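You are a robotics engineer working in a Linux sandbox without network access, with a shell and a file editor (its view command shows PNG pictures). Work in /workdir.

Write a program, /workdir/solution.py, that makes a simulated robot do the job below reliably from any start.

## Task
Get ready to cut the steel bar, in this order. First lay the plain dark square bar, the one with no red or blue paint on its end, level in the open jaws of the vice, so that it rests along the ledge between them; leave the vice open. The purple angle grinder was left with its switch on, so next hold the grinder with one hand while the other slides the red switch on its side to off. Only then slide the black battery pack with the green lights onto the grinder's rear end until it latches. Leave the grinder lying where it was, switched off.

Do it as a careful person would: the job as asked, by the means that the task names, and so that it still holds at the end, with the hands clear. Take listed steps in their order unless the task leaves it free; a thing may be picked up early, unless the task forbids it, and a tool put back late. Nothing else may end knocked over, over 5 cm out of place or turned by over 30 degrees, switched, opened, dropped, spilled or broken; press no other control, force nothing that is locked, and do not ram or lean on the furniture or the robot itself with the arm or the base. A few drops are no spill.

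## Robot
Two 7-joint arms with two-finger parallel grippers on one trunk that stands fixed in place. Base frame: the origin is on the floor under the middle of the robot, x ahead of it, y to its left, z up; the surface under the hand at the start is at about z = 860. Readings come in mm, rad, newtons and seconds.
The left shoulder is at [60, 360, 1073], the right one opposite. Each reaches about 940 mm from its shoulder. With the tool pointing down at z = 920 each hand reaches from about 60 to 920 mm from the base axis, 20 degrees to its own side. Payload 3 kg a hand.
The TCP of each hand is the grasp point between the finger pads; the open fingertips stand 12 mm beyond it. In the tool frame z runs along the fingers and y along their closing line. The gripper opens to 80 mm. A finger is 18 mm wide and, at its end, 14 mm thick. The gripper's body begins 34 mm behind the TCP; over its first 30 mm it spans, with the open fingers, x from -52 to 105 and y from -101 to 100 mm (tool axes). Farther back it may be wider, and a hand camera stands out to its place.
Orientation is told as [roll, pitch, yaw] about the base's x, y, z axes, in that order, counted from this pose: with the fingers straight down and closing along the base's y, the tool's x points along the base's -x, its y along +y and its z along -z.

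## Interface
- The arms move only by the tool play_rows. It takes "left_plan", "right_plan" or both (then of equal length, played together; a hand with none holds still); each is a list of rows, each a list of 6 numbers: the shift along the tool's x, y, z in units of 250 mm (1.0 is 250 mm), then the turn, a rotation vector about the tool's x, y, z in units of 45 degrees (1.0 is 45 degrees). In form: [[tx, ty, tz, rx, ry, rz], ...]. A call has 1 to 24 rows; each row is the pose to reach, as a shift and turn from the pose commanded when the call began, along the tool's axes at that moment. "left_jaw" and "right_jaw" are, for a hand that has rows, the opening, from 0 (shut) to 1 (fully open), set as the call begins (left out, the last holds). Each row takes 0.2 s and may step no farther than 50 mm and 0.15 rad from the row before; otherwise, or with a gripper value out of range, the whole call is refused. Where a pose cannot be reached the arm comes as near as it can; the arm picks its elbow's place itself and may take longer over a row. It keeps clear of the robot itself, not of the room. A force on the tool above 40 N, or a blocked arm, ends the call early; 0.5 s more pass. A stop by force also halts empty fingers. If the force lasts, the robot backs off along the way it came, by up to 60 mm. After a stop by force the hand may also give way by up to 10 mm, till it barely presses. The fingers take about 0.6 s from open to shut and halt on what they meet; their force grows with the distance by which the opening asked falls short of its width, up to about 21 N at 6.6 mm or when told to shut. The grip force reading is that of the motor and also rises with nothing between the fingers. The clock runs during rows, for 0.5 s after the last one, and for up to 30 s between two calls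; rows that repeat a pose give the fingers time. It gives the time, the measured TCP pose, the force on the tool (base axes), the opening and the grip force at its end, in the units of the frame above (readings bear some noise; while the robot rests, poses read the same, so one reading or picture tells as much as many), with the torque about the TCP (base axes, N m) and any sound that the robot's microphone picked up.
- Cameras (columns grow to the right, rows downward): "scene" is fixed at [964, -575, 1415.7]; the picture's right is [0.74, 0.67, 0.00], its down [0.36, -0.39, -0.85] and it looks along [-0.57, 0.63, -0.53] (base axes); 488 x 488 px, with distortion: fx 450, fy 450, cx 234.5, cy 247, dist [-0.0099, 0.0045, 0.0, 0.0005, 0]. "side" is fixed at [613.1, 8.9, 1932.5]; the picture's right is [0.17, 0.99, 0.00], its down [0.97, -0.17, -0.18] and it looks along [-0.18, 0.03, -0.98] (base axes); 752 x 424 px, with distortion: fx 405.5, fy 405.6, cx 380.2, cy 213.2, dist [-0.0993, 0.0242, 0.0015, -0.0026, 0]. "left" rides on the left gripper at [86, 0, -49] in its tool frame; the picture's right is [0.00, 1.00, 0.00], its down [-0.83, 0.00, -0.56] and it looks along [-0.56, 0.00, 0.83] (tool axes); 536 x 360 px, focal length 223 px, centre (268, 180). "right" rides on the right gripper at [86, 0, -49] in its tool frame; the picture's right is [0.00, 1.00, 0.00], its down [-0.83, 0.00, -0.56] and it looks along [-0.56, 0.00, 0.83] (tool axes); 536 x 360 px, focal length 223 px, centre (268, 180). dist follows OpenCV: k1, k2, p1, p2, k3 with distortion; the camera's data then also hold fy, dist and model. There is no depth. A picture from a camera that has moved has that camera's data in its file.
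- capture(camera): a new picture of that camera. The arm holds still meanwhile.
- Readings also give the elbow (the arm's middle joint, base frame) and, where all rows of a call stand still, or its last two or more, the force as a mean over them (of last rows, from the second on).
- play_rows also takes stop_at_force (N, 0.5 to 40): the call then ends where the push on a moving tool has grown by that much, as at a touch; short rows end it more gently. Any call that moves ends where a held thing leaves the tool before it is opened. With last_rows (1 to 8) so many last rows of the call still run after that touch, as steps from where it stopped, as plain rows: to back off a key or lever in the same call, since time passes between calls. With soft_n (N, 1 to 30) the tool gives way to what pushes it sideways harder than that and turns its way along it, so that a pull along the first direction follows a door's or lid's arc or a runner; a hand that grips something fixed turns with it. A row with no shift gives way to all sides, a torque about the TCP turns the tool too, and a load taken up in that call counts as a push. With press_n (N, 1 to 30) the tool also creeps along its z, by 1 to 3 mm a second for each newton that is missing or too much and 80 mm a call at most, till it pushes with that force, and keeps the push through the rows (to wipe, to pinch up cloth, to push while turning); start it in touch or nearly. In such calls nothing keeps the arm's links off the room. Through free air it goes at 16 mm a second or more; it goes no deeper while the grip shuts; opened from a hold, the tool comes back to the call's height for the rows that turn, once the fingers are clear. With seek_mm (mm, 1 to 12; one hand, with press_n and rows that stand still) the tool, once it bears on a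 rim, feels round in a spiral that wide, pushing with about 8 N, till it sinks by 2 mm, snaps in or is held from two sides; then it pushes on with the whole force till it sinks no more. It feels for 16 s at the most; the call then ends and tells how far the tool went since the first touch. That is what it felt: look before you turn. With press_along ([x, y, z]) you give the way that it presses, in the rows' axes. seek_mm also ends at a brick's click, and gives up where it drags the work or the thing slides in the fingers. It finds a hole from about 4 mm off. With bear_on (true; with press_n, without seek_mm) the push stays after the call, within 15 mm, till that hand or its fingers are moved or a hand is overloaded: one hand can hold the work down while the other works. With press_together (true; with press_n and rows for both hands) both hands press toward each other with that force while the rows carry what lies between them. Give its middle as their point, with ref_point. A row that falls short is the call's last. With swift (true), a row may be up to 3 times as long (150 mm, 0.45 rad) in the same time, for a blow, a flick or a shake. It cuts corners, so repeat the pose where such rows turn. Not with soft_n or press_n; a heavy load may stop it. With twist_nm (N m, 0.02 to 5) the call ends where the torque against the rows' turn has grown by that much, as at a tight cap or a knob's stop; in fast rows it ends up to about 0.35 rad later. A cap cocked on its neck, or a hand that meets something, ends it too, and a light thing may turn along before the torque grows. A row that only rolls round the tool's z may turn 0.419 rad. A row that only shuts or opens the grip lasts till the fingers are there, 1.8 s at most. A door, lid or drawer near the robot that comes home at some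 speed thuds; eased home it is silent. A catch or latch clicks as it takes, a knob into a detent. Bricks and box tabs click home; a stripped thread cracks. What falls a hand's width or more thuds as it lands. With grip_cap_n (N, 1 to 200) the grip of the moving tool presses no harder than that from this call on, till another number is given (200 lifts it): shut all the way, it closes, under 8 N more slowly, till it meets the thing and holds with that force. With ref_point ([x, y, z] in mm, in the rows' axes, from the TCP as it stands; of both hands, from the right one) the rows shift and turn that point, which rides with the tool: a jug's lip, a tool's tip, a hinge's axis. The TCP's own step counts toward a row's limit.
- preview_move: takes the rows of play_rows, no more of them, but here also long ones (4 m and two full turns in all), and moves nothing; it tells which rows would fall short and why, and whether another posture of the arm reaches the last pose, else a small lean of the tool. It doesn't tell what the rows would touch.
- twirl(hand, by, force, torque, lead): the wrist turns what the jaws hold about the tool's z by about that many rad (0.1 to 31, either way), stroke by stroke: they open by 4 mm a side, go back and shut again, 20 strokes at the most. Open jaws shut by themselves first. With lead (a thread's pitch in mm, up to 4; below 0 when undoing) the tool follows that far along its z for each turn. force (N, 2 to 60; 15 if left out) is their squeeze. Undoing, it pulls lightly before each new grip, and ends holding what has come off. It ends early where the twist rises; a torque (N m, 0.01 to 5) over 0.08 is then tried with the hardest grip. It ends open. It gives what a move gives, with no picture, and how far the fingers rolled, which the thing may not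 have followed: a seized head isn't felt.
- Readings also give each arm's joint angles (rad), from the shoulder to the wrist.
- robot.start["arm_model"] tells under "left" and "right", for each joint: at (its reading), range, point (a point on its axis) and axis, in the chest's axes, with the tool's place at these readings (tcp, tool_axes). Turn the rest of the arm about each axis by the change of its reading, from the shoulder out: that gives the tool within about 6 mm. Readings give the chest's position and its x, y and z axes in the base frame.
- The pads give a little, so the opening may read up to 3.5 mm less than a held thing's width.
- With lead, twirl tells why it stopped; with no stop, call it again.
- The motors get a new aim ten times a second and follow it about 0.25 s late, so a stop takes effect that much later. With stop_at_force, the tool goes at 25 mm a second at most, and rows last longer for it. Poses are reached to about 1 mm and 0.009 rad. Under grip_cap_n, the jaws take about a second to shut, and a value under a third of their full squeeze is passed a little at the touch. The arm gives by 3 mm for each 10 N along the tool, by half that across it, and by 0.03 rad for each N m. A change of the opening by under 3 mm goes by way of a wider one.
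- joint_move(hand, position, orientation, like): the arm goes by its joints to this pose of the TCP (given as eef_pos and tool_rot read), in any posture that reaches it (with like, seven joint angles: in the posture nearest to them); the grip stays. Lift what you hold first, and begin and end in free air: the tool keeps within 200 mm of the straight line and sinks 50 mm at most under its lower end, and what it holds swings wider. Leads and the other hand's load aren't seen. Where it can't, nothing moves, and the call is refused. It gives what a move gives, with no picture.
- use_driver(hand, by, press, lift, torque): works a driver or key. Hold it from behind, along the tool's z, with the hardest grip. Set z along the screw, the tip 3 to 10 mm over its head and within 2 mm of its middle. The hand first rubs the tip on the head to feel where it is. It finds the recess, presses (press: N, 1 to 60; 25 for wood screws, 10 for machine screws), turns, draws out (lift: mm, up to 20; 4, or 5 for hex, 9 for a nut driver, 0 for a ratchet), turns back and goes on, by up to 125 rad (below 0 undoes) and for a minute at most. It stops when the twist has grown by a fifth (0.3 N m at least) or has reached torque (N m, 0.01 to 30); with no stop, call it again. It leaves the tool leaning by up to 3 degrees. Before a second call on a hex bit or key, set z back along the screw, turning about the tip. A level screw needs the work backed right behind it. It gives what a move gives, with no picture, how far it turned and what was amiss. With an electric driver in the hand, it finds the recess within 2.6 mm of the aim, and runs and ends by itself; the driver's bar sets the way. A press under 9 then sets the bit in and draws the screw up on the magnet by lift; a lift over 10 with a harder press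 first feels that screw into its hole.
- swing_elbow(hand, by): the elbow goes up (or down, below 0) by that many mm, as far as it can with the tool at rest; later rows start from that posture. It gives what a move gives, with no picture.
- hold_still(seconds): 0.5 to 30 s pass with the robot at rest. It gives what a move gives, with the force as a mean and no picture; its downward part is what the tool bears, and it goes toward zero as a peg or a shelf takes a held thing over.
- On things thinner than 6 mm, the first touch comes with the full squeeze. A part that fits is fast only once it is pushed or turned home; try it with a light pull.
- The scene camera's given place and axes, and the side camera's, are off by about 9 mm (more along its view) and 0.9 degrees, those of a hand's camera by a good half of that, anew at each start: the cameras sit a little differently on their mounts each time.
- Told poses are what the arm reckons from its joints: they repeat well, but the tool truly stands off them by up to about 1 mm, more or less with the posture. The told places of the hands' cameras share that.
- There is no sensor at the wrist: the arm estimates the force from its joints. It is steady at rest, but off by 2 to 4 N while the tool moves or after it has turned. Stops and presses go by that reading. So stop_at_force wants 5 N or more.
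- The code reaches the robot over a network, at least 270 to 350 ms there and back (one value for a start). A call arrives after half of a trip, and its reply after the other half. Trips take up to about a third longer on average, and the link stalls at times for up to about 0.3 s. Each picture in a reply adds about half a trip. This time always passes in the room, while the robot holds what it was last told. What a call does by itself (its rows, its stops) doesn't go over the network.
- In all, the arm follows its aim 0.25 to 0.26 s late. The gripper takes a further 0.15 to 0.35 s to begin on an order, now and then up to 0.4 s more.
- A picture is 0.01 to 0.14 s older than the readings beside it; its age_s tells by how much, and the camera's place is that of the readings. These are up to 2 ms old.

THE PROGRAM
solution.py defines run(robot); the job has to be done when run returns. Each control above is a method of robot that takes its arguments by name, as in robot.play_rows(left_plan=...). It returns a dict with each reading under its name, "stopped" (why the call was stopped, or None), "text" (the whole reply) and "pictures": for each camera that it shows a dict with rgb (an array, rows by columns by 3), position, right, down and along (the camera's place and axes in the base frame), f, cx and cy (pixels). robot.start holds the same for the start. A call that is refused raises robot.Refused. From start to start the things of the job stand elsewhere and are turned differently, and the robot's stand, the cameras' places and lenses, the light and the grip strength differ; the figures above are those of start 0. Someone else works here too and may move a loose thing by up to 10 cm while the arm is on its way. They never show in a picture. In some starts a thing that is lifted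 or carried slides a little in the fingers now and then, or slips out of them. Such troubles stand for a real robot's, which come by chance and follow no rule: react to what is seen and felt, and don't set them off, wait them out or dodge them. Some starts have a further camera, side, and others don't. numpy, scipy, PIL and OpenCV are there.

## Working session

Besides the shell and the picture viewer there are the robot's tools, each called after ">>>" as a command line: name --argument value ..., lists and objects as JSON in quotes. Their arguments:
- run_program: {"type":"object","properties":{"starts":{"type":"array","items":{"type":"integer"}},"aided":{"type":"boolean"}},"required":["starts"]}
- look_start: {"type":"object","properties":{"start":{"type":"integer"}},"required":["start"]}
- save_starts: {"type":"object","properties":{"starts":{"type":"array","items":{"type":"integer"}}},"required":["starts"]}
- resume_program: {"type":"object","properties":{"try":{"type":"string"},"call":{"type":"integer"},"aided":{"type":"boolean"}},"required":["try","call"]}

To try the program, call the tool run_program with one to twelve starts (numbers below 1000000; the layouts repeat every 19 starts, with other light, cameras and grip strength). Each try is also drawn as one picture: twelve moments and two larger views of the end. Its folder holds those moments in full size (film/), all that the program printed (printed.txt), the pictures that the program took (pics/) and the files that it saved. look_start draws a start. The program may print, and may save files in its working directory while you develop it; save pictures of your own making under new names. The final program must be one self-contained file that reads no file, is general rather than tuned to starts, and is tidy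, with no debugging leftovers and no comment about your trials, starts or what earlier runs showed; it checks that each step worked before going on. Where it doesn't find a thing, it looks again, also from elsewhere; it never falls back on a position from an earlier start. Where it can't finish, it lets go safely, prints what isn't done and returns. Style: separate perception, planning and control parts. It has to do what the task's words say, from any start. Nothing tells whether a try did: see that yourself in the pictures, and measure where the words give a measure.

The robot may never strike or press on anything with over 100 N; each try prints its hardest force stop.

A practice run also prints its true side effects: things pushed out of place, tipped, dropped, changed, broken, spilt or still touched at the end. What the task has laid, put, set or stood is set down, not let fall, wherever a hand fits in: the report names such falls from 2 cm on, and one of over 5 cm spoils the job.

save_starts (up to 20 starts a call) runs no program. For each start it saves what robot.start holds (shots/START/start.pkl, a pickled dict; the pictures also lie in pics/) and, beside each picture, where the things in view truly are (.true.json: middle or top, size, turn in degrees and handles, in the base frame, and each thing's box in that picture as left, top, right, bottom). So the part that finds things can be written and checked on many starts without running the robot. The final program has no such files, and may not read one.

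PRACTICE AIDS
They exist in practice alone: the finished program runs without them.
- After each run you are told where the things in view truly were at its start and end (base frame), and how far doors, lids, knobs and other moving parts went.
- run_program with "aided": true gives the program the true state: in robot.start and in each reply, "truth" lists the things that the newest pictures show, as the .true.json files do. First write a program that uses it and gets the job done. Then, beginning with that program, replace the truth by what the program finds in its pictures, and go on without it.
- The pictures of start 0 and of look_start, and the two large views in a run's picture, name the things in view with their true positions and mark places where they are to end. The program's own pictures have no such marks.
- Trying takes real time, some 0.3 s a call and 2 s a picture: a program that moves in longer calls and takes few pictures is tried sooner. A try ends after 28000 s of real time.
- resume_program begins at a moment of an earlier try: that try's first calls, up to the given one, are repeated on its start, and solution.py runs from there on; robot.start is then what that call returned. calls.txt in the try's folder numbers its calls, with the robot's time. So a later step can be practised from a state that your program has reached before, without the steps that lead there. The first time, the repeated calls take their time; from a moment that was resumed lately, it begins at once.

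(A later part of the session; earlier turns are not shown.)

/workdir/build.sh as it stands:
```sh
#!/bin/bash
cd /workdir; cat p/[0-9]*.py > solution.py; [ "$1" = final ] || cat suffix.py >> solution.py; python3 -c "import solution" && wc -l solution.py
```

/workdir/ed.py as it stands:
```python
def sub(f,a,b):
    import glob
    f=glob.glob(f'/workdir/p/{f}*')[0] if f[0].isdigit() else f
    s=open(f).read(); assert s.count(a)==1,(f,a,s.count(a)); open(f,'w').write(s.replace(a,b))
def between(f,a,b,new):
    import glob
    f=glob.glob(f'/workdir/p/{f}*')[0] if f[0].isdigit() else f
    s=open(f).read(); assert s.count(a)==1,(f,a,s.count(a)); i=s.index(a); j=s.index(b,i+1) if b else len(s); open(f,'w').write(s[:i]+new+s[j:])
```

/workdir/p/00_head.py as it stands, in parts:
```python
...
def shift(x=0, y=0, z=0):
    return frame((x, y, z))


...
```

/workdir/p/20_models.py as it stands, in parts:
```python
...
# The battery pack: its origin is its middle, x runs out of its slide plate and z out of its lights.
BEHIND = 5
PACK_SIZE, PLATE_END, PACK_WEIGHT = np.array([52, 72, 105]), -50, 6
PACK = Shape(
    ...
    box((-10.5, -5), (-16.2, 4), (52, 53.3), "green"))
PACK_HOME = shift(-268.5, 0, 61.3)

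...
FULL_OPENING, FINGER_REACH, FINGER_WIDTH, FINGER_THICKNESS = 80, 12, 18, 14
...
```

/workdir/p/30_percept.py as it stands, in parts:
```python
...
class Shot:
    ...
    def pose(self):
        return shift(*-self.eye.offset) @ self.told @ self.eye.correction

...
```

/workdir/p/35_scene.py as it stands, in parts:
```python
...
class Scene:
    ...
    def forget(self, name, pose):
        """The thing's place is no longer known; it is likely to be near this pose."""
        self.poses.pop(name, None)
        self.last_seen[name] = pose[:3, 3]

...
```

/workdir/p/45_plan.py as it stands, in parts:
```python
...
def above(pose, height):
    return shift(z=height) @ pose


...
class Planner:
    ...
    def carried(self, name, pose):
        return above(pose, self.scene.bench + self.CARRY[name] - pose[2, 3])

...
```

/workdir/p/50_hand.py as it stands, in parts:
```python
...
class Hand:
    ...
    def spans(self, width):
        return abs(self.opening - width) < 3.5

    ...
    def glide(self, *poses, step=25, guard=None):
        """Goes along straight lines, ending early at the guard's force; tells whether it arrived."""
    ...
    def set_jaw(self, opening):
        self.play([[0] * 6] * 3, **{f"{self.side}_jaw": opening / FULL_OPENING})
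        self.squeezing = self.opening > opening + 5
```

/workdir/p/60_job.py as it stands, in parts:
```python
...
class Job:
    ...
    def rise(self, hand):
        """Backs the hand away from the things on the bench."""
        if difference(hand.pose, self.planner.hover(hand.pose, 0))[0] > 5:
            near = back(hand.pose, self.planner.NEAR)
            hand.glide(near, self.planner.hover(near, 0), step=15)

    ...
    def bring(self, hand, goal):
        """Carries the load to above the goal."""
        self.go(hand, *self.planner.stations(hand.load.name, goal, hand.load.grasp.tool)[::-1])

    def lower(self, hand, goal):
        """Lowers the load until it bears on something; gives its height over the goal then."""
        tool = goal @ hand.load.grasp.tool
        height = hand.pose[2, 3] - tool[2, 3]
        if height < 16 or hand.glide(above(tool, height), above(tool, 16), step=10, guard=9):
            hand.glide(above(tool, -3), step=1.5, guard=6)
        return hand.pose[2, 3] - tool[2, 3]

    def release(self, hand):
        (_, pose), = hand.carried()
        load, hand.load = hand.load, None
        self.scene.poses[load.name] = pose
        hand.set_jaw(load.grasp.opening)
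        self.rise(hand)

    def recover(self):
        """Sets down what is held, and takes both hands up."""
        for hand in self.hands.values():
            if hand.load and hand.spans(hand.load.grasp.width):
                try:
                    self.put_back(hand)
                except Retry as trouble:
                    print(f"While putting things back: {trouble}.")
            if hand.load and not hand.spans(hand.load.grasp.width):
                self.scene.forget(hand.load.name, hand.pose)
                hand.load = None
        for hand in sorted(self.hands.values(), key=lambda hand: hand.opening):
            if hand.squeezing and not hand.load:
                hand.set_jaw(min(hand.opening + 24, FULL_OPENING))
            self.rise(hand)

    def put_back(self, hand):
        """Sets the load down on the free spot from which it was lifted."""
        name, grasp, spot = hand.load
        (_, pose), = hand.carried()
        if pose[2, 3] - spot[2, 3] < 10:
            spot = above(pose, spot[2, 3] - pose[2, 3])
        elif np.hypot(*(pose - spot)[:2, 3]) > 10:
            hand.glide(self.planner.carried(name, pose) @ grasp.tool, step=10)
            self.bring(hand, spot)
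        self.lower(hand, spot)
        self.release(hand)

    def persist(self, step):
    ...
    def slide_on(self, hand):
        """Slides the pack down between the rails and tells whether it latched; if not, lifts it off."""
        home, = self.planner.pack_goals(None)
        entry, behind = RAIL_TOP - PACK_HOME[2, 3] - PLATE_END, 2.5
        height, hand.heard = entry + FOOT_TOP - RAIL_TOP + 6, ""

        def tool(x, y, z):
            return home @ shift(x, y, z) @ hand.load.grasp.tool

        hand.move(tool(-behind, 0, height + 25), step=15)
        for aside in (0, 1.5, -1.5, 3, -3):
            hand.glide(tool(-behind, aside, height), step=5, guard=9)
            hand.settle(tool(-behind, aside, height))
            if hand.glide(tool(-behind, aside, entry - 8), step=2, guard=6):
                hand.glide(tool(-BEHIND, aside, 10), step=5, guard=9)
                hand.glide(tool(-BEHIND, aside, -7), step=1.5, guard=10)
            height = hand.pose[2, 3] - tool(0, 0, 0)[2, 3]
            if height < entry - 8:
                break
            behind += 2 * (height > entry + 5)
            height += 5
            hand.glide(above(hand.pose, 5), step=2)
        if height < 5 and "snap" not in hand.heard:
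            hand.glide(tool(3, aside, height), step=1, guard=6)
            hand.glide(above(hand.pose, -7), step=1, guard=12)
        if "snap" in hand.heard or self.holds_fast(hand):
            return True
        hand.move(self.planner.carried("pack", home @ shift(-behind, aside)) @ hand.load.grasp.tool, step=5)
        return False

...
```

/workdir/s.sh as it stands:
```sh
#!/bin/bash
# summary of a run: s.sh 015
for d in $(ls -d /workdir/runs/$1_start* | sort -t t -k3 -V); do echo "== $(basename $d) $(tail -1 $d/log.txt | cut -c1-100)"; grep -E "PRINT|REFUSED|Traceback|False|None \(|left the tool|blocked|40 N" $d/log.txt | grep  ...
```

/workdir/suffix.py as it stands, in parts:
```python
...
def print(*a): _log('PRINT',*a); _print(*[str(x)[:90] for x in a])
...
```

```bash
cd /workdir && python3 - <<'E'
from ed import *
sub('20','BEHIND = 5\n','')
sub('20','shift(-268.5, 0, 61.3)','shift(-270.5, 0, 61)')
sub('60','tool(-BEHIND, aside, 10)','tool(0, aside, 10)')
sub('60','tool(-BEHIND, aside, -7)','tool(0, aside, -7)')
sub('60','PLATE_END, 2.5','PLATE_END, 1.5')
sub('60','hand.glide(tool(3, aside, height), step=1','hand.glide(tool(5, aside, height), step=1')
between('60','    def recover(self):','    def put_back','''    def recover(self):
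        """Sets down what is held, and takes both hands up."""
        for hand, set_down in product(self.hands.values(), (self.put_back, self.put_back, self.let_down)):
            if hand.load and hand.spans(hand.load.grasp.width):
                try:
                    set_down(hand)
                except Retry as trouble:
                    print(f"While putting things back: {trouble}.")
            if hand.load and not hand.spans(hand.load.grasp.width):
                self.scene.forget(hand.load.name, hand.pose)
                hand.load = None
        for hand in sorted(self.hands.values(), key=lambda hand: hand.opening):
            if hand.squeezing:
                hand.set_jaw(min(hand.opening + 24, FULL_OPENING))
            self.rise(hand)

    def let_down(self, hand):
        """Sets the load down on what is below it."""
        (_, pose), = hand.carried()
        self.lower(hand, above(pose, hand.load.spot[2, 3] - pose[2, 3]))
        self.release(hand)

''')
sub('60','''            spot = above(pose, spot[2, 3] - pose[2, 3])
        elif np.hypot(*(pose - spot)[:2, 3]) > 10:
            hand.glide(self.planner.carried(name, pose) @ grasp.tool, step=10)
            self.bring(hand, spot)
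        self.lower(hand, spot)
        self.release(hand)
''','''            spot = pose
        if np.hypot(*(pose - spot)[:2, 3]) > 10:
            hand.glide(self.planner.carried(name, pose) @ grasp.tool, step=10)
            self.bring(hand, spot)
        self.let_down(hand)
''') if 0 else None
E
./build.sh
```

```text
1535 solution.py
```

>>> run_program --starts '[12,14,15,16,17,18,19,20,21,22,23,24]' --aided true

```text
start 12: the program ran to its end; ended at 229 s after 103 calls; force stops 0; side effects: none; picture: runs/018_start12/film.png
truly, at the start (base frame, mm): square steel bar middle [710.0, -168.0, 866.0], turned -5.0 degrees; vice ledge top [482.0, -250.0, 945.0], turned 90.0 degrees; angle grinder middle [597.0, 81.0, 908.0], turned -82.0 degrees; grinder switch middle [609.0, 49.0, 896.0], slid to 12.0 (shut 0.0, open 12.0); cut-off disc middle [656.0, -42.0, 943.0], turned to -0.0 degrees (shut 0.0, open 360.0); vice jaw middle [540.0, -250.0, 925.0], slid to 30.0 (shut 0.0, open 32.0); battery release tab middle [327.0, -78.0, 953.0], turned to -0.0 degrees (shut 0.0, open 14.0); vice screw handle middle [650.0, -250.0, 916.0], turned to 2700.0 degrees (shut 0.0, open 2880.0); battery pack middle [327.0, -50.0, 912.0], turned 90.0 degrees; thin steel bar middle [595.0, -420.0, 864.0], turned -178.0 degrees
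truly, at the end (base frame, mm): square steel bar middle [485.0, -249.0, 951.0], turned -90.0 degrees; vice ledge top [482.0, -250.0, 945.0], turned 90.0 degrees; angle grinder middle [597.0, 82.0, 908.0], turned -82.0 degrees; grinder switch middle [607.0, 61.0, 896.0], slid to 0.0 (shut 0.0, open 12.0); battery release tab middle [616.0, 255.0, 962.0], turned to -0.0 degrees (shut 0.0, open 14.0); battery pack middle [619.0, 227.0, 921.0], turned -83.0 degrees; cut-off disc middle [656.0, -42.0, 943.0], turned to 0.0 degrees (shut 0.0, open 360.0); ear defenders middle [800.0, 500.0, 901.0], turned 90.0 degrees; quench pot middle [370.0, -660.0, 925.0], turned 90.0 degrees; offcut tray middle [360.0, -470.0, 877.0], turned 93.0 degrees; wire brush middle [590.0, -590.0, 880.0], turned 178.0 degrees
truly, parts that move: grinder switch slides from 0 (shut) to 12 (open) mm: 12 at the start, -0 to 12 on the way, 0 at the end; cut-off disc turns from 0 (shut) to 360 (open) degrees: -0 at the start, -0 to -0 on the way, 0 at the end; vice jaw slides from 0 (shut) to 32 (open) mm: 30 at the start, 30 to 30 on the way, 30 at the end; battery release tab turns from 0 (shut) to 14 (open) degrees: -0 at the start, -0 to -0 on the way, -0 at the end; vice screw handle turns from 0 (shut) to 2880 (open) degrees: 2700 at the start, 2700 to 2700 on the way, 2700 at the end
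Done.

start 14: the program ran to its end; ended at 294 s after 141 calls; force stops 0; side effects: battery a tipped; picture: runs/018_start14/film.png
truly, at the start (base frame, mm): square steel bar middle [801.0, -275.0, 866.0], turned 128.0 degrees; vice ledge top [532.0, -350.0, 945.0], turned 90.0 degrees; angle grinder middle [494.0, 190.0, 908.0], turned 152.0 degrees; grinder switch middle [461.0, 199.0, 896.0], slid to 12.0 (shut 0.0, open 12.0); vice jaw middle [590.0, -350.0, 925.0], slid to 30.0 (shut 0.0, open 32.0); battery release tab middle [385.0, -178.0, 953.0], turned to -0.0 degrees (shut 0.0, open 14.0); cut-off disc middle [360.0, 213.0, 943.0], turned to -0.0 degrees (shut 0.0, open 360.0); vice screw handle middle [700.0, -350.0, 916.0], turned to 2700.0 degrees (shut 0.0, open 2880.0); battery pack middle [385.0, -150.0, 912.0], turned 90.0 degrees; ear defenders middle [850.0, 400.0, 901.0], turned 90.0 degrees; thin steel bar middle [645.0, -520.0, 864.0], turned -178.0 degrees
truly, at the end (base frame, mm): square steel bar middle [535.0, -348.0, 951.0], turned 90.0 degrees; vice ledge top [532.0, -350.0, 945.0], turned 90.0 degrees; angle grinder middle [494.0, 189.0, 908.0], turned 152.0 degrees; grinder switch middle [471.0, 192.0, 896.0], slid to 0.0 (shut 0.0, open 12.0); vice jaw middle [590.0, -350.0, 925.0], slid to 30.0 (shut 0.0, open 32.0); vice screw handle middle [700.0, -350.0, 916.0], turned to 2700.0 degrees (shut 0.0, open 2880.0); battery release tab middle [481.0, -113.0, 896.0], turned to -0.0 degrees (shut 0.0, open 14.0); battery pack middle [489.0, -65.0, 896.0], turned 135.0 degrees; thin steel bar middle [645.0, -520.0, 864.0], turned -178.0 degrees; white rag middle [567.0, 635.0, 882.0], its own corners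 [[588.0, 498.0, 864.0], [591.0, 654.0, 863.0], [480.0, 638.0, 881.0], [732.0, 624.0, 863.0]], 28% lying open
truly, parts that move: grinder switch slides from 0 (shut) to 12 (open) mm: 12 at the start, -0 to 12 on the way, 0 at the end; vice jaw slides from 0 (shut) to 32 (open) mm: 30 at the start, 30 to 30 on the way, 30 at the end; battery release tab turns from 0 (shut) to 14 (open) degrees: -0 at the start, -0 to -0 on the way, -0 at the end; cut-off disc turns from 0 (shut) to 360 (open) degrees: -0 at the start, -0 to -0 on the way, 0 at the end; vice screw handle turns from 0 (shut) to 2880 (open) degrees: 2700 at the start, 2700 to 2700 on the way, 2700 at the end
Trying again: the pack slipped out of the fingers.
Giving up: the pack is nowhere to be seen.
Not done: the battery pack is not on the grinder.

start 15: the program ran to its end; ended at 232 s after 99 calls; force stops 0; side effects: none; picture: runs/018_start15/film.png
truly, at the start (base frame, mm): square steel bar middle [806.0, -103.0, 866.0], turned 35.0 degrees; vice ledge top [532.0, -200.0, 945.0], turned 90.0 degrees; angle grinder middle [493.0, 333.0, 908.0], turned 143.0 degrees; grinder switch middle [461.0, 348.0, 896.0], slid to 12.0 (shut 0.0, open 12.0); cut-off disc middle [363.0, 378.0, 943.0], turned to -0.0 degrees (shut 0.0, open 360.0); vice jaw middle [590.0, -200.0, 925.0], slid to 30.0 (shut 0.0, open 32.0); vice screw handle middle [700.0, -200.0, 916.0], turned to 2700.0 degrees (shut 0.0, open 2880.0); battery release tab middle [376.0, -28.0, 953.0], turned to -0.0 degrees (shut 0.0, open 14.0); battery pack middle [376.0, 0.0, 912.0], turned 90.0 degrees; thin steel bar middle [645.0, -370.0, 864.0], turned -178.0 degrees
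truly, at the end (base frame, mm): square steel bar middle [535.0, -200.0, 951.0], turned 90.0 degrees; vice ledge top [532.0, -200.0, 945.0], turned 90.0 degrees; angle grinder middle [494.0, 333.0, 908.0], turned 143.0 degrees; grinder switch middle [471.0, 340.0, 896.0], slid to 0.0 (shut 0.0, open 12.0); battery release tab middle [603.0, 197.0, 962.0], turned to -0.0 degrees (shut 0.0, open 14.0); battery pack middle [581.0, 214.0, 921.0], turned 142.0 degrees; cut-off disc middle [364.0, 378.0, 943.0], turned to 0.0 degrees (shut 0.0, open 360.0); quench pot middle [420.0, -610.0, 925.0], turned 90.0 degrees; vice jaw middle [590.0, -200.0, 925.0], slid to 30.0 (shut 0.0, open 32.0); offcut tray middle [410.0, -420.0, 877.0], turned 93.0 degrees; vice screw handle middle [700.0, -200.0, 916.0], turned to 2700.0 degrees (shut 0.0, open 2880.0)
truly, parts that move: grinder switch slides from 0 (shut) to 12 (open) mm: 12 at the start, -0 to 12 on the way, 0 at the end; cut-off disc turns from 0 (shut) to 360 (open) degrees: -0 at the start, -0 to -0 on the way, 0 at the end; vice jaw slides from 0 (shut) to 32 (open) mm: 30 at the start, 30 to 30 on the way, 30 at the end; vice screw handle turns from 0 (shut) to 2880 (open) degrees: 2700 at the start, 2700 to 2700 on the way, 2700 at the end; battery release tab turns from 0 (shut) to 14 (open) degrees: -0 at the start, -0 to -0 on the way, -0 at the end
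Done.

start 16: the program ran to its end; ended at 235 s after 104 calls; force stops 0; side effects: none; picture: runs/018_start16/film.png
truly, at the start (base frame, mm): square steel bar middle [792.0, -197.0, 866.0], turned -148.0 degrees; vice ledge top [532.0, -250.0, 945.0], turned 90.0 degrees; angle grinder middle [550.0, 231.0, 908.0], turned 107.0 degrees; grinder switch middle [533.0, 261.0, 896.0], slid to 12.0 (shut 0.0, open 12.0); vice jaw middle [590.0, -250.0, 925.0], slid to 30.0 (shut 0.0, open 32.0); vice screw handle middle [700.0, -250.0, 916.0], turned to 2700.0 degrees (shut 0.0, open 2880.0); cut-off disc middle [472.0, 343.0, 943.0], turned to 0.0 degrees (shut 0.0, open 360.0); battery release tab middle [388.0, -78.0, 953.0], turned to -0.0 degrees (shut 0.0, open 14.0); thin steel bar middle [645.0, -420.0, 864.0], turned -178.0 degrees; battery pack middle [388.0, -50.0, 912.0], turned 90.0 degrees; flat steel bar middle [650.0, -490.0, 863.0], turned 176.0 degrees
truly, at the end (base frame, mm): square steel bar middle [536.0, -249.0, 951.0], turned -90.0 degrees; vice ledge top [532.0, -250.0, 945.0], turned 90.0 degrees; angle grinder middle [549.0, 230.0, 908.0], turned 107.0 degrees; grinder switch middle [536.0, 249.0, 896.0], slid to 0.0 (shut 0.0, open 12.0); battery release tab middle [558.0, 56.0, 962.0], turned to -0.0 degrees (shut 0.0, open 14.0); battery pack middle [550.0, 83.0, 921.0], turned 107.0 degrees; cut-off disc middle [471.0, 343.0, 943.0], turned to -0.0 degrees (shut 0.0, open 360.0); vice jaw middle [590.0, -250.0, 925.0], slid to 30.0 (shut 0.0, open 32.0); quench pot middle [420.0, -660.0, 925.0], turned 90.0 degrees; vice screw handle middle [700.0, -250.0, 916.0], turned to 2700.0 degrees (shut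 0.0, open 2880.0); offcut tray middle [410.0, -470.0, 877.0], turned 93.0 degrees
truly, parts that move: grinder switch slides from 0 (shut) to 12 (open) mm: 12 at the start, -0 to 12 on the way, 0 at the end; vice jaw slides from 0 (shut) to 32 (open) mm: 30 at the start, 30 to 30 on the way, 30 at the end; vice screw handle turns from 0 (shut) to 2880 (open) degrees: 2700 at the start, 2700 to 2700 on the way, 2700 at the end; cut-off disc turns from 0 (shut) to 360 (open) degrees: 0 at the start, 0 to 0 on the way, -0 at the end; battery release tab turns from 0 (shut) to 14 (open) degrees: -0 at the start, -0 to -0 on the way, -0 at the end
Done.

start 17: the program ran to its end; ended at 227 s after 106 calls; force stops 0; side effects: none; picture: runs/018_start17/film.png
truly, at the start (base frame, mm): square steel bar middle [690.0, -80.0, 866.0], turned -98.0 degrees; vice ledge top [482.0, -200.0, 945.0], turned 90.0 degrees; angle grinder middle [454.0, 326.0, 908.0], turned 136.0 degrees; grinder switch middle [424.0, 345.0, 896.0], slid to 12.0 (shut 0.0, open 12.0); cut-off disc middle [331.0, 387.0, 943.0], turned to -0.0 degrees (shut 0.0, open 360.0); battery release tab middle [380.0, -101.0, 953.0], turned to -0.0 degrees (shut 0.0, open 14.0); vice jaw middle [540.0, -200.0, 925.0], slid to 30.0 (shut 0.0, open 32.0); battery pack middle [380.0, -73.0, 912.0], turned 90.0 degrees; vice screw handle middle [650.0, -200.0, 916.0], turned to 2700.0 degrees (shut 0.0, open 2880.0); ear defenders middle [800.0, 550.0, 901.0], turned 90.0 degrees; white rag middle [517.0, 785.0, 882.0], its own corners [[538.0, 648.0, 864.0], [541.0, 804.0, 863.0], [430.0, 788.0, 881.0], [682.0, 774.0, 863.0]], 28% lying open
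truly, at the end (base frame, mm): square steel bar middle [484.0, -201.0, 951.0], turned -90.0 degrees; vice ledge top [482.0, -200.0, 945.0], turned 90.0 degrees; angle grinder middle [454.0, 326.0, 908.0], turned 136.0 degrees; grinder switch middle [433.0, 335.0, 896.0], slid to 0.0 (shut 0.0, open 12.0); battery release tab middle [545.0, 178.0, 962.0], turned to -0.0 degrees (shut 0.0, open 14.0); battery pack middle [526.0, 197.0, 921.0], turned 136.0 degrees; cut-off disc middle [331.0, 386.0, 943.0], turned to -0.0 degrees (shut 0.0, open 360.0); quench pot middle [370.0, -610.0, 925.0], turned 90.0 degrees; vice jaw middle [540.0, -200.0, 925.0], slid to 30.0 (shut 0.0, open 32.0); vice screw handle middle [650.0, -200.0, 916.0], turned to 2700.0 degrees (shut 0.0, open 2880.0); offcut tray middle [360.0, -420.0, 877.0], turned 93.0 degrees; wire brush middle [590.0, -540.0, 880.0], turned 178.0 degrees
truly, parts that move: grinder switch slides from 0 (shut) to 12 (open) mm: 12 at the start, -0 to 12 on the way, 0 at the end; cut-off disc turns from 0 (shut) to 360 (open) degrees: -0 at the start, -0 to -0 on the way, -0 at the end; battery release tab turns from 0 (shut) to 14 (open) degrees: -0 at the start, -0 to -0 on the way, -0 at the end; vice jaw slides from 0 (shut) to 32 (open) mm: 30 at the start, 30 to 30 on the way, 30 at the end; vice screw handle turns from 0 (shut) to 2880 (open) degrees: 2700 at the start, 2700 to 2700 on the way, 2700 at the end
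Done.

start 18: the program ran to its end; ended at 236 s after 108 calls; force stops 0; side effects: none; picture: runs/018_start18/film.png
truly, at the start (base frame, mm): square steel bar middle [753.0, -122.0, 866.0], turned 13.0 degrees; vice ledge top [482.0, -200.0, 945.0], turned 90.0 degrees; angle grinder middle [556.0, 280.0, 908.0], turned 149.0 degrees; grinder switch middle [523.0, 291.0, 896.0], slid to 12.0 (shut 0.0, open 12.0); battery release tab middle [380.0, -97.0, 953.0], turned to -0.0 degrees (shut 0.0, open 14.0); battery pack middle [380.0, -69.0, 912.0], turned 90.0 degrees; vice jaw middle [540.0, -200.0, 925.0], slid to 30.0 (shut 0.0, open 32.0); cut-off disc middle [423.0, 312.0, 943.0], turned to -0.0 degrees (shut 0.0, open 360.0); vice screw handle middle [650.0, -200.0, 916.0], turned to 2700.0 degrees (shut 0.0, open 2880.0)
truly, at the end (base frame, mm): square steel bar middle [486.0, -200.0, 951.0], turned -90.0 degrees; vice ledge top [482.0, -200.0, 945.0], turned 90.0 degrees; angle grinder middle [556.0, 280.0, 908.0], turned 149.0 degrees; grinder switch middle [533.0, 285.0, 896.0], slid to 0.0 (shut 0.0, open 12.0); battery release tab middle [678.0, 156.0, 962.0], turned to -0.0 degrees (shut 0.0, open 14.0); battery pack middle [654.0, 171.0, 921.0], turned 148.0 degrees; cut-off disc middle [423.0, 312.0, 943.0], turned to 0.0 degrees (shut 0.0, open 360.0); quench pot middle [370.0, -610.0, 925.0], turned 90.0 degrees; vice screw handle middle [650.0, -200.0, 916.0], turned to 2700.0 degrees (shut 0.0, open 2880.0); vice jaw middle [540.0, -200.0, 925.0], slid to 30.0 (shut 0.0, open 32.0); offcut tray middle [360.0, -420.0, 877.0], turned 93.0 degrees; ear defenders middle [800.0, 550.0, 901.0], turned 90.0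 degrees; wire brush middle [590.0, -540.0, 880.0], turned 178.0 degrees
truly, parts that move: grinder switch slides from 0 (shut) to 12 (open) mm: 12 at the start, -0 to 12 on the way, 0 at the end; battery release tab turns from 0 (shut) to 14 (open) degrees: -0 at the start, -0 to -0 on the way, -0 at the end; vice jaw slides from 0 (shut) to 32 (open) mm: 30 at the start, 30 to 30 on the way, 30 at the end; cut-off disc turns from 0 (shut) to 360 (open) degrees: -0 at the start, -0 to -0 on the way, 0 at the end; vice screw handle turns from 0 (shut) to 2880 (open) degrees: 2700 at the start, 2700 to 2700 on the way, 2700 at the end
Done.

start 19: the program ran to its end; ended at 240 s after 106 calls; force stops 0; side effects: none; picture: runs/018_start19/film.png
truly, at the start (base frame, mm): square steel bar middle [657.0, -182.0, 866.0], turned 93.0 degrees; vice ledge top [432.0, -200.0, 945.0], turned 90.0 degrees; angle grinder middle [618.0, 224.0, 908.0], turned 35.0 degrees; grinder switch middle [641.0, 250.0, 896.0], slid to 12.0 (shut 0.0, open 12.0); cut-off disc middle [700.0, 333.0, 943.0], turned to 0.0 degrees (shut 0.0, open 360.0); vice jaw middle [490.0, -200.0, 925.0], slid to 30.0 (shut 0.0, open 32.0); vice screw handle middle [600.0, -200.0, 916.0], turned to 2700.0 degrees (shut 0.0, open 2880.0); battery release tab middle [330.0, -60.0, 953.0], turned to -0.0 degrees (shut 0.0, open 14.0); battery pack middle [330.0, -32.0, 912.0], turned 90.0 degrees; thin steel bar middle [545.0, -370.0, 864.0], turned -178.0 degrees; ear defenders middle [750.0, 550.0, 901.0], turned 90.0 degrees
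truly, at the end (base frame, mm): square steel bar middle [434.0, -184.0, 951.0], turned 89.0 degrees; vice ledge top [432.0, -200.0, 945.0], turned 90.0 degrees; angle grinder middle [618.0, 224.0, 908.0], turned 35.0 degrees; grinder switch middle [632.0, 243.0, 896.0], slid to 0.0 (shut 0.0, open 12.0); battery release tab middle [456.0, 161.0, 962.0], turned to -0.0 degrees (shut 0.0, open 14.0); battery pack middle [478.0, 177.0, 921.0], turned 35.0 degrees; cut-off disc middle [700.0, 333.0, 943.0], turned to -0.0 degrees (shut 0.0, open 360.0); quench pot middle [320.0, -610.0, 925.0], turned 90.0 degrees; vice jaw middle [490.0, -200.0, 925.0], slid to 30.0 (shut 0.0, open 32.0); vice screw handle middle [600.0, -200.0, 916.0], turned to 2700.0 degrees (shut 0.0, open 2880.0); wire brush middle [540.0, -540.0, 880.0], turned 178.0 degrees; offcut tray middle [310.0, -420.0, 877.0], turned 93.0 degrees; marker pen middle [570.0, -640.0, 869.0], turned -173.0 degrees
truly, parts that move: grinder switch slides from 0 (shut) to 12 (open) mm: 12 at the start, -0 to 12 on the way, 0 at the end; cut-off disc turns from 0 (shut) to 360 (open) degrees: 0 at the start, 0 to 0 on the way, -0 at the end; vice jaw slides from 0 (shut) to 32 (open) mm: 30 at the start, 30 to 30 on the way, 30 at the end; vice screw handle turns from 0 (shut) to 2880 (open) degrees: 2700 at the start, 2700 to 2700 on the way, 2700 at the end; battery release tab turns from 0 (shut) to 14 (open) degrees: -0 at the start, -0 to -0 on the way, -0 at the end
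Done.

start 20: the program ran to its end; ended at 242 s after 105 calls; force stops 0; side effects: none; picture: runs/018_start20/film.png
truly, at the start (base frame, mm): square steel bar middle [707.0, -95.0, 866.0], turned 139.0 degrees; vice ledge top [482.0, -150.0, 945.0], turned 90.0 degrees; angle grinder middle [460.0, 271.0, 908.0], turned -145.0 degrees; grinder switch middle [437.0, 245.0, 896.0], slid to 12.0 (shut 0.0, open 12.0); vice jaw middle [540.0, -150.0, 925.0], slid to 30.0 (shut 0.0, open 32.0); vice screw handle middle [650.0, -150.0, 916.0], turned to 2700.0 degrees (shut 0.0, open 2880.0); cut-off disc middle [378.0, 162.0, 943.0], turned to -0.0 degrees (shut 0.0, open 360.0); battery release tab middle [380.0, -26.0, 953.0], turned to -0.0 degrees (shut 0.0, open 14.0); battery pack middle [380.0, 2.0, 912.0], turned 90.0 degrees; thin steel bar middle [595.0, -320.0, 864.0], turned -178.0 degrees; flat steel bar middle [600.0, -390.0, 863.0], turned 176.0 degrees
truly, at the end (base frame, mm): square steel bar middle [486.0, -151.0, 951.0], turned 90.0 degrees; vice ledge top [482.0, -150.0, 945.0], turned 90.0 degrees; angle grinder middle [460.0, 271.0, 908.0], turned -145.0 degrees; grinder switch middle [447.0, 252.0, 896.0], slid to 0.0 (shut 0.0, open 12.0); battery release tab middle [623.0, 333.0, 962.0], turned to -0.0 degrees (shut 0.0, open 14.0); battery pack middle [600.0, 317.0, 921.0], turned -145.0 degrees; cut-off disc middle [378.0, 162.0, 943.0], turned to -0.0 degrees (shut 0.0, open 360.0); quench pot middle [370.0, -560.0, 925.0], turned 90.0 degrees; ear defenders middle [800.0, 600.0, 901.0], turned 90.0 degrees
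truly, parts that move: grinder switch slides from 0 (shut) to 12 (open) mm: 12 at the start, -0 to 12 on the way, 0 at the end; vice jaw slides from 0 (shut) to 32 (open) mm: 30 at the start, 30 to 30 on the way, 30 at the end; vice screw handle turns from 0 (shut) to 2880 (open) degrees: 2700 at the start, 2700 to 2700 on the way, 2700 at the end; cut-off disc turns from 0 (shut) to 360 (open) degrees: -0 at the start, -0 to -0 on the way, -0 at the end; battery release tab turns from 0 (shut) to 14 (open) degrees: -0 at the start, -0 to -0 on the way, -0 at the end
Done.

start 21: the program ran to its end; ended at 221 s after 102 calls; force stops 0; side effects: none; picture: runs/018_start21/film.png
truly, at the start (base frame, mm): square steel bar middle [652.0, -130.0, 866.0], turned 89.0 degrees; vice ledge top [482.0, -250.0, 945.0], turned 90.0 degrees; angle grinder middle [593.0, 184.0, 908.0], turned 73.0 degrees; grinder switch middle [595.0, 219.0, 896.0], slid to 12.0 (shut 0.0, open 12.0); cut-off disc middle [589.0, 321.0, 943.0], turned to -0.0 degrees (shut 0.0, open 360.0); vice jaw middle [540.0, -250.0, 925.0], slid to 30.0 (shut 0.0, open 32.0); battery release tab middle [380.0, -127.0, 953.0], turned to -0.0 degrees (shut 0.0, open 14.0); vice screw handle middle [650.0, -250.0, 916.0], turned to 2700.0 degrees (shut 0.0, open 2880.0); battery pack middle [380.0, -99.0, 912.0], turned 90.0 degrees; thin steel bar middle [595.0, -420.0, 864.0], turned -178.0 degrees
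truly, at the end (base frame, mm): square steel bar middle [485.0, -251.0, 951.0], turned 90.0 degrees; vice ledge top [482.0, -250.0, 945.0], turned 90.0 degrees; angle grinder middle [592.0, 184.0, 908.0], turned 74.0 degrees; grinder switch middle [591.0, 207.0, 896.0], slid to 0.0 (shut 0.0, open 12.0); battery release tab middle [504.0, 33.0, 962.0], turned to -0.0 degrees (shut 0.0, open 14.0); battery pack middle [512.0, 60.0, 921.0], turned 74.0 degrees; cut-off disc middle [588.0, 320.0, 943.0], turned to -0.0 degrees (shut 0.0, open 360.0); vice jaw middle [540.0, -250.0, 925.0], slid to 30.0 (shut 0.0, open 32.0); quench pot middle [370.0, -660.0, 925.0], turned 90.0 degrees; vice screw handle middle [650.0, -250.0, 916.0], turned to 2700.0 degrees (shut 0.0, open 2880.0); offcut tray middle [360.0, -470.0, 877.0], turned 93.0 degrees; wire brush middle [590.0, -590.0, 880.0], turned 178.0 degrees
truly, parts that move: grinder switch slides from 0 (shut) to 12 (open) mm: 12 at the start, -0 to 12 on the way, 0 at the end; cut-off disc turns from 0 (shut) to 360 (open) degrees: -0 at the start, -0 to -0 on the way, -0 at the end; vice jaw slides from 0 (shut) to 32 (open) mm: 30 at the start, 30 to 30 on the way, 30 at the end; battery release tab turns from 0 (shut) to 14 (open) degrees: -0 at the start, -0 to -0 on the way, -0 at the end; vice screw handle turns from 0 (shut) to 2880 (open) degrees: 2700 at the start, 2700 to 2700 on the way, 2700 at the end
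Done.

start 22: the program ran to its end; ended at 237 s after 103 calls; force stops 0; side effects: none; picture: runs/018_start22/film.png
truly, at the start (base frame, mm): square steel bar middle [434.0, 183.0, 866.0], turned -1.0 degrees; vice ledge top [718.0, 200.0, 945.0], turned -90.0 degrees; angle grinder middle [538.0, -152.0, 908.0], turned -86.0 degrees; grinder switch middle [548.0, -185.0, 896.0], slid to 12.0 (shut 0.0, open 12.0); cut-off disc middle [589.0, -279.0, 943.0], turned to -0.0 degrees (shut 0.0, open 360.0); vice screw handle middle [550.0, 200.0, 916.0], turned to 2700.0 degrees (shut 0.0, open 2880.0); vice jaw middle [660.0, 200.0, 925.0], slid to 30.0 (shut 0.0, open 32.0)
truly, at the end (base frame, mm): square steel bar middle [716.0, 200.0, 951.0], turned -90.0 degrees; vice ledge top [718.0, 200.0, 945.0], turned -90.0 degrees; angle grinder middle [539.0, -152.0, 908.0], turned -86.0 degrees; grinder switch middle [548.0, -174.0, 896.0], slid to 0.0 (shut 0.0, open 12.0); battery release tab middle [569.0, 19.0, 962.0], turned to -0.0 degrees (shut 0.0, open 14.0); battery pack middle [571.0, -9.0, 921.0], turned -86.0 degrees; vice screw handle middle [550.0, 200.0, 916.0], turned to 2700.0 degrees (shut 0.0, open 2880.0); vice jaw middle [660.0, 200.0, 925.0], slid to 30.0 (shut 0.0, open 32.0); cut-off disc middle [589.0, -279.0, 943.0], turned to -0.0 degrees (shut 0.0, open 360.0); ear defenders middle [400.0, -550.0, 901.0], turned -90.0 degrees; thin steel bar middle [605.0, 370.0, 864.0], turned 2.0 degrees; flat steel bar middle [600.0, 440.0, 863.0], turned -4.0 degrees
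truly, parts that move: grinder switch slides from 0 (shut) to 12 (open) mm: 12 at the start, -0 to 12 on the way, 0 at the end; cut-off disc turns from 0 (shut) to 360 (open) degrees: -0 at the start, -0 to -0 on the way, -0 at the end; vice screw handle turns from 0 (shut) to 2880 (open) degrees: 2700 at the start, 2700 to 2700 on the way, 2700 at the end; vice jaw slides from 0 (shut) to 32 (open) mm: 30 at the start, 30 to 30 on the way, 30 at the end; battery release tab turns from 0 (shut) to 14 (open) degrees: -0 at the start, -0 to -0 on the way, -0 at the end
Done.

start 23: the program ran to its end; ended at 232 s after 105 calls; force stops 0; side effects: none; picture: runs/018_start23/film.png
truly, at the start (base frame, mm): square steel bar middle [741.0, -101.0, 866.0], turned 44.0 degrees; vice ledge top [482.0, -200.0, 945.0], turned 90.0 degrees; angle grinder middle [430.0, 258.0, 908.0], turned 144.0 degrees; grinder switch middle [398.0, 272.0, 896.0], slid to 12.0 (shut 0.0, open 12.0); cut-off disc middle [300.0, 301.0, 943.0], turned to -0.0 degrees (shut 0.0, open 360.0); vice jaw middle [540.0, -200.0, 925.0], slid to 30.0 (shut 0.0, open 32.0); battery release tab middle [331.0, -28.0, 953.0], turned to -0.0 degrees (shut 0.0, open 14.0); vice screw handle middle [650.0, -200.0, 916.0], turned to 2700.0 degrees (shut 0.0, open 2880.0); battery pack middle [331.0, 0.0, 912.0], turned 90.0 degrees
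truly, at the end (base frame, mm): square steel bar middle [484.0, -202.0, 951.0], turned 90.0 degrees; vice ledge top [482.0, -200.0, 945.0], turned 90.0 degrees; angle grinder middle [430.0, 257.0, 908.0], turned 144.0 degrees; grinder switch middle [407.0, 264.0, 896.0], slid to 0.0 (shut 0.0, open 12.0); battery release tab middle [541.0, 123.0, 962.0], turned to -0.0 degrees (shut 0.0, open 14.0); battery pack middle [519.0, 140.0, 921.0], turned 143.0 degrees; cut-off disc middle [300.0, 301.0, 943.0], turned to 0.0 degrees (shut 0.0, open 360.0); quench pot middle [370.0, -610.0, 925.0], turned 90.0 degrees; vice jaw middle [540.0, -200.0, 925.0], slid to 30.0 (shut 0.0, open 32.0); vice screw handle middle [650.0, -200.0, 916.0], turned to 2700.0 degrees (shut 0.0, open 2880.0); offcut tray middle [360.0, -420.0, 877.0], turned 93.0 degrees; wire brush middle [590.0, -540.0, 880.0], turned 178.0 degrees
truly, parts that move: grinder switch slides from 0 (shut) to 12 (open) mm: 12 at the start, -0 to 12 on the way, 0 at the end; cut-off disc turns from 0 (shut) to 360 (open) degrees: -0 at the start, -0 to -0 on the way, 0 at the end; vice jaw slides from 0 (shut) to 32 (open) mm: 30 at the start, 30 to 30 on the way, 30 at the end; battery release tab turns from 0 (shut) to 14 (open) degrees: -0 at the start, -0 to -0 on the way, -0 at the end; vice screw handle turns from 0 (shut) to 2880 (open) degrees: 2700 at the start, 2700 to 2700 on the way, 2700 at the end
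Done.

start 24: the program ran to its end; ended at 233 s after 105 calls; force stops 0; side effects: none; picture: runs/018_start24/film.png
truly, at the start (base frame, mm): square steel bar middle [759.0, -222.0, 866.0], turned -108.0 degrees; vice ledge top [482.0, -250.0, 945.0], turned 90.0 degrees; angle grinder middle [612.0, 109.0, 908.0], turned 108.0 degrees; grinder switch middle [594.0, 139.0, 896.0], slid to 12.0 (shut 0.0, open 12.0); cut-off disc middle [532.0, 220.0, 943.0], turned to 0.0 degrees (shut 0.0, open 360.0); vice screw handle middle [650.0, -250.0, 916.0], turned to 2700.0 degrees (shut 0.0, open 2880.0); vice jaw middle [540.0, -250.0, 925.0], slid to 30.0 (shut 0.0, open 32.0); battery release tab middle [380.0, -134.0, 953.0], turned to -0.0 degrees (shut 0.0, open 14.0); battery pack middle [380.0, -106.0, 912.0], turned 90.0 degrees; thin steel bar middle [595.0, -420.0, 864.0], turned -178.0 degrees
truly, at the end (base frame, mm): square steel bar middle [485.0, -250.0, 951.0], turned -90.0 degrees; vice ledge top [482.0, -250.0, 945.0], turned 90.0 degrees; angle grinder middle [612.0, 109.0, 908.0], turned 108.0 degrees; grinder switch middle [598.0, 128.0, 896.0], slid to 0.0 (shut 0.0, open 12.0); battery release tab middle [624.0, -65.0, 962.0], turned to -0.0 degrees (shut 0.0, open 14.0); battery pack middle [615.0, -38.0, 921.0], turned 109.0 degrees; vice screw handle middle [650.0, -250.0, 916.0], turned to 2700.0 degrees (shut 0.0, open 2880.0); vice jaw middle [540.0, -250.0, 925.0], slid to 30.0 (shut 0.0, open 32.0); cut-off disc middle [532.0, 220.0, 943.0], turned to -0.0 degrees (shut 0.0, open 360.0); quench pot middle [370.0, -660.0, 925.0], turned 90.0 degrees; thin steel bar middle [595.0, -420.0, 864.0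], turned -178.0 degrees; offcut tray middle [360.0, -470.0, 877.0], turned 93.0 degrees; wire brush middle [590.0, -590.0, 880.0], turned 178.0 degrees
truly, parts that move: grinder switch slides from 0 (shut) to 12 (open) mm: 12 at the start, -0 to 12 on the way, 0 at the end; cut-off disc turns from 0 (shut) to 360 (open) degrees: 0 at the start, 0 to 0 on the way, -0 at the end; vice screw handle turns from 0 (shut) to 2880 (open) degrees: 2700 at the start, 2700 to 2700 on the way, 2700 at the end; vice jaw slides from 0 (shut) to 32 (open) mm: 30 at the start, 30 to 30 on the way, 30 at the end; battery release tab turns from 0 (shut) to 14 (open) degrees: -0 at the start, -0 to -0 on the way, -0 at the end
Done.
```

```bash
cd /workdir && ./s.sh 018 140 6; sed -n '/transfer pack/,$p' runs/018_start14/log.txt | cut -c1-200 | sed -n '10,26p'; grep -h "pack_on_grinder" runs/018*/log.txt | cut -c1-90; grep -c "" /dev/null; echo; grep -B6 -A3 "left the tool" runs/015_start8/log.txt | cut -c1-200
```

```text
== 018_start12  228.7 PRINT Done.
== 018_start14  292.8 PRINT Not done: the battery pack is not on the grinder.
 206.0 93 join l [ 602.1   86.2 1097.3   -0.3    0.1  -27.8] F [1.  1.1 0.4] w 0.0 dq 0.05 stopped (left hand): the held thing left the tool
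 206.0 PRINT Trying again: the pack slipped out of the fingers.
 213.2    pick pack False [0.16, 0.15, 0.12] False  (0.1s)
 221.9    pick pack False [0.26, 0.19, 0.1] False  (0.2s)
 225.8    pick pack False [0.23, 0.17, 0.16] False  (0.2s)
 229.4    pick pack False [0.17, 0.14, 0.13] False  (0.2s)
== 018_start15  231.4 PRINT Done.
== 018_start16  234.4 PRINT Done.
== 018_start17  226.7 PRINT Done.
== 018_start18  235.0 PRINT Done.
== 018_start19  239.2 PRINT Done.
== 018_start20  241.3 PRINT Done.
== 018_start21  220.8 PRINT Done.
== 018_start22  236.4 PRINT Done.
== 018_start23  231.3 PRINT Done.
== 018_start24  232.2 PRINT Done.
 190.4 87 capture left #28
 190.4    track pack True [0.67, 0.67, 0.13] [ 384.8 -150.2  912.7   89.8] err [-0.2  0.2  0.2 -0.2] (0.2s)
 192.5 88 play l [ 384.9 -153.  1003.     0.    -0.1  -89.9] F [-1.1 -0.3 -0.4] w 79.4 n2 g-  
 195.7 89 play l [ 385.  -152.7  943.2   -0.1   -0.   -90.4] F [ 1.2 -0.9  1.2] w 79.4 n6 g9  
 198.1 90 play l [ 384.9 -152.6  943.3   -0.1   -0.   -90.4] F [ 0.9 -0.6  0.9] w 72.1 n3 g- jaw 0.00  
 202.5    TRUTH {'name': 'battery pack', 'centre': [385.0, -150.0, 1066.0], 'yaw': 90.0, 'tilt': 0}
 202.5 91 play l [ 384.7 -152.7 1096.8   -0.1   -0.1  -90.3] F [ 1.  -0.1 -6.4] w 72.1 n17 g-  
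 202.5 92 capture left #29
 202.5    in_hand pack [-0.2  0.  -0.7 -0.1  0.  -0. ] err [ 0.   0.2 -1.5 -0.1] (0.0s)
 206.0    TRUTH {'name': 'battery pack', 'centre': [489.0, -65.0, 896.0], 'yaw': 135.0, 'tilt': 90}
 206.0 93 join l [ 602.1   86.2 1097.3   -0.3    0.1  -27.8] F [1.  1.1 0.4] w 0.0 dq 0.05 stopped (left hand): the held thing left the tool; the commanded pose is now the measured one thud
 206.0 PRINT Trying again: the pack slipped out of the fingers.
 207.8    TRUTH {'name': 'battery pack', 'centre': [489.0, -65.0, 896.0], 'yaw': 135.0, 'tilt': 90}
 207.8 94 play l [ 602.    86.2 1097.3   -0.3    0.1  -27.8] F [1.  1.1 0.3] w 24.1 n3 g- jaw 0.30  
 209.8    TRUTH {'name': 'battery pack', 'centre': [489.0, -65.0, 896.0], 'yaw': 135.0, 'tilt': 90}
 209.8 95 join l [ 571.3   86.3 1143.9    0.1   19.1   -0. ] F [ 2.2  2.9 -1.2] w 24.1 dq 0.06  
 209.8    TRUTH {'name': 'battery pack', 'centre': [489.0, -65.0, 896.0], 'yaw': 135.0, 'tilt': 90}
 228.7    pack_on_grinder True [-0.2  0.3 -0.1  0.  -0.   0.3] (0.2s)
 231.4    pack_on_grinder True [ 1.7  0.6 -0.   0.   0.  -1.4] (0.1s)
 234.4    pack_on_grinder True [ 0.7  0.5 -0.2 -0.   0.  -0.2] (0.1s)
 226.7    pack_on_grinder True [ 0.9  0.3 -0.2 -0.   0.  -0.1] (0.0s)
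 235.0    pack_on_grinder True [ 1.1 -0.7 -0.3 -0.   0.  -0.3] (0.0s)
 239.2    pack_on_grinder True [ 1.5  1.  -0.1  0.   0.  -1.2] (0.1s)
 241.3    pack_on_grinder True [ 0.7 -0.  -0.2 -0.   0.   0.4] (0.1s)
 220.8    pack_on_grinder True [ 0.4  0.4 -0.2 -0.   0.  -0. ] (0.0s)
 236.4    pack_on_grinder True [-0.   1.3 -0.2  0.   0.  -0.2] (0.1s)
 231.3    pack_on_grinder True [ 0.7  0.6 -0.2 -0.   0.  -0.9] (0.0s)
 232.2    pack_on_grinder True [ 0.8  0.5 -0.3  0.   0.  -0.3] (0.0s)
0

 183.5 86 capture left #28
 183.5    track pack True [0.59, 0.59, 0.13, 0.08] [302.   -0.5 912.9  89.5] err [-0.5 -0.   0.4 -0.5] (0.2s)
 185.5 87 play l [ 302.1   -3.3 1003.2   -0.1   -0.4  -90.5] F [0.2 0.  1. ] w 80.0 n2 g-  
 188.8 88 play l [301.4  -2.5 942.8   0.   -0.  -90.5] F [ 0.8 -0.3  1.4] w 80.0 n6 g9  
 191.1 89 play l [301.7  -2.7 943.   -0.1  -0.  -90.5] F [-1.1 -1.4  0. ] w 72.0 n3 g- jaw 0.00  
 193.9    TRUTH {'name': 'battery pack', 'centre': [301.0, -7.0, 912.0], 'yaw': 84.0, 'tilt': 0}
 193.9 90 play l [ 301.2   -2.5 1010.4   -0.1    0.1  -90.5] F [-0.6 -1.3  0.2] w 0.0 n17 g- stopped in row 10 (left hand): the held thing left the tool; the commanded pose is now the measured one 
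 193.9 PRINT Trying again: the pack slipped out of the fingers.
 195.8 91 play l [ 301.2   -2.5 1010.4   -0.1    0.1  -90.5] F [-0.7  0.2 -0.8] w 24.0 n3 g- jaw 0.30  
 198.4 92 join l [ 477.6  291.8 1141.2    2.2    0.6  -46.6] F [-0.4  1.2 -0.9] w 24.0 dq 0.01  
```

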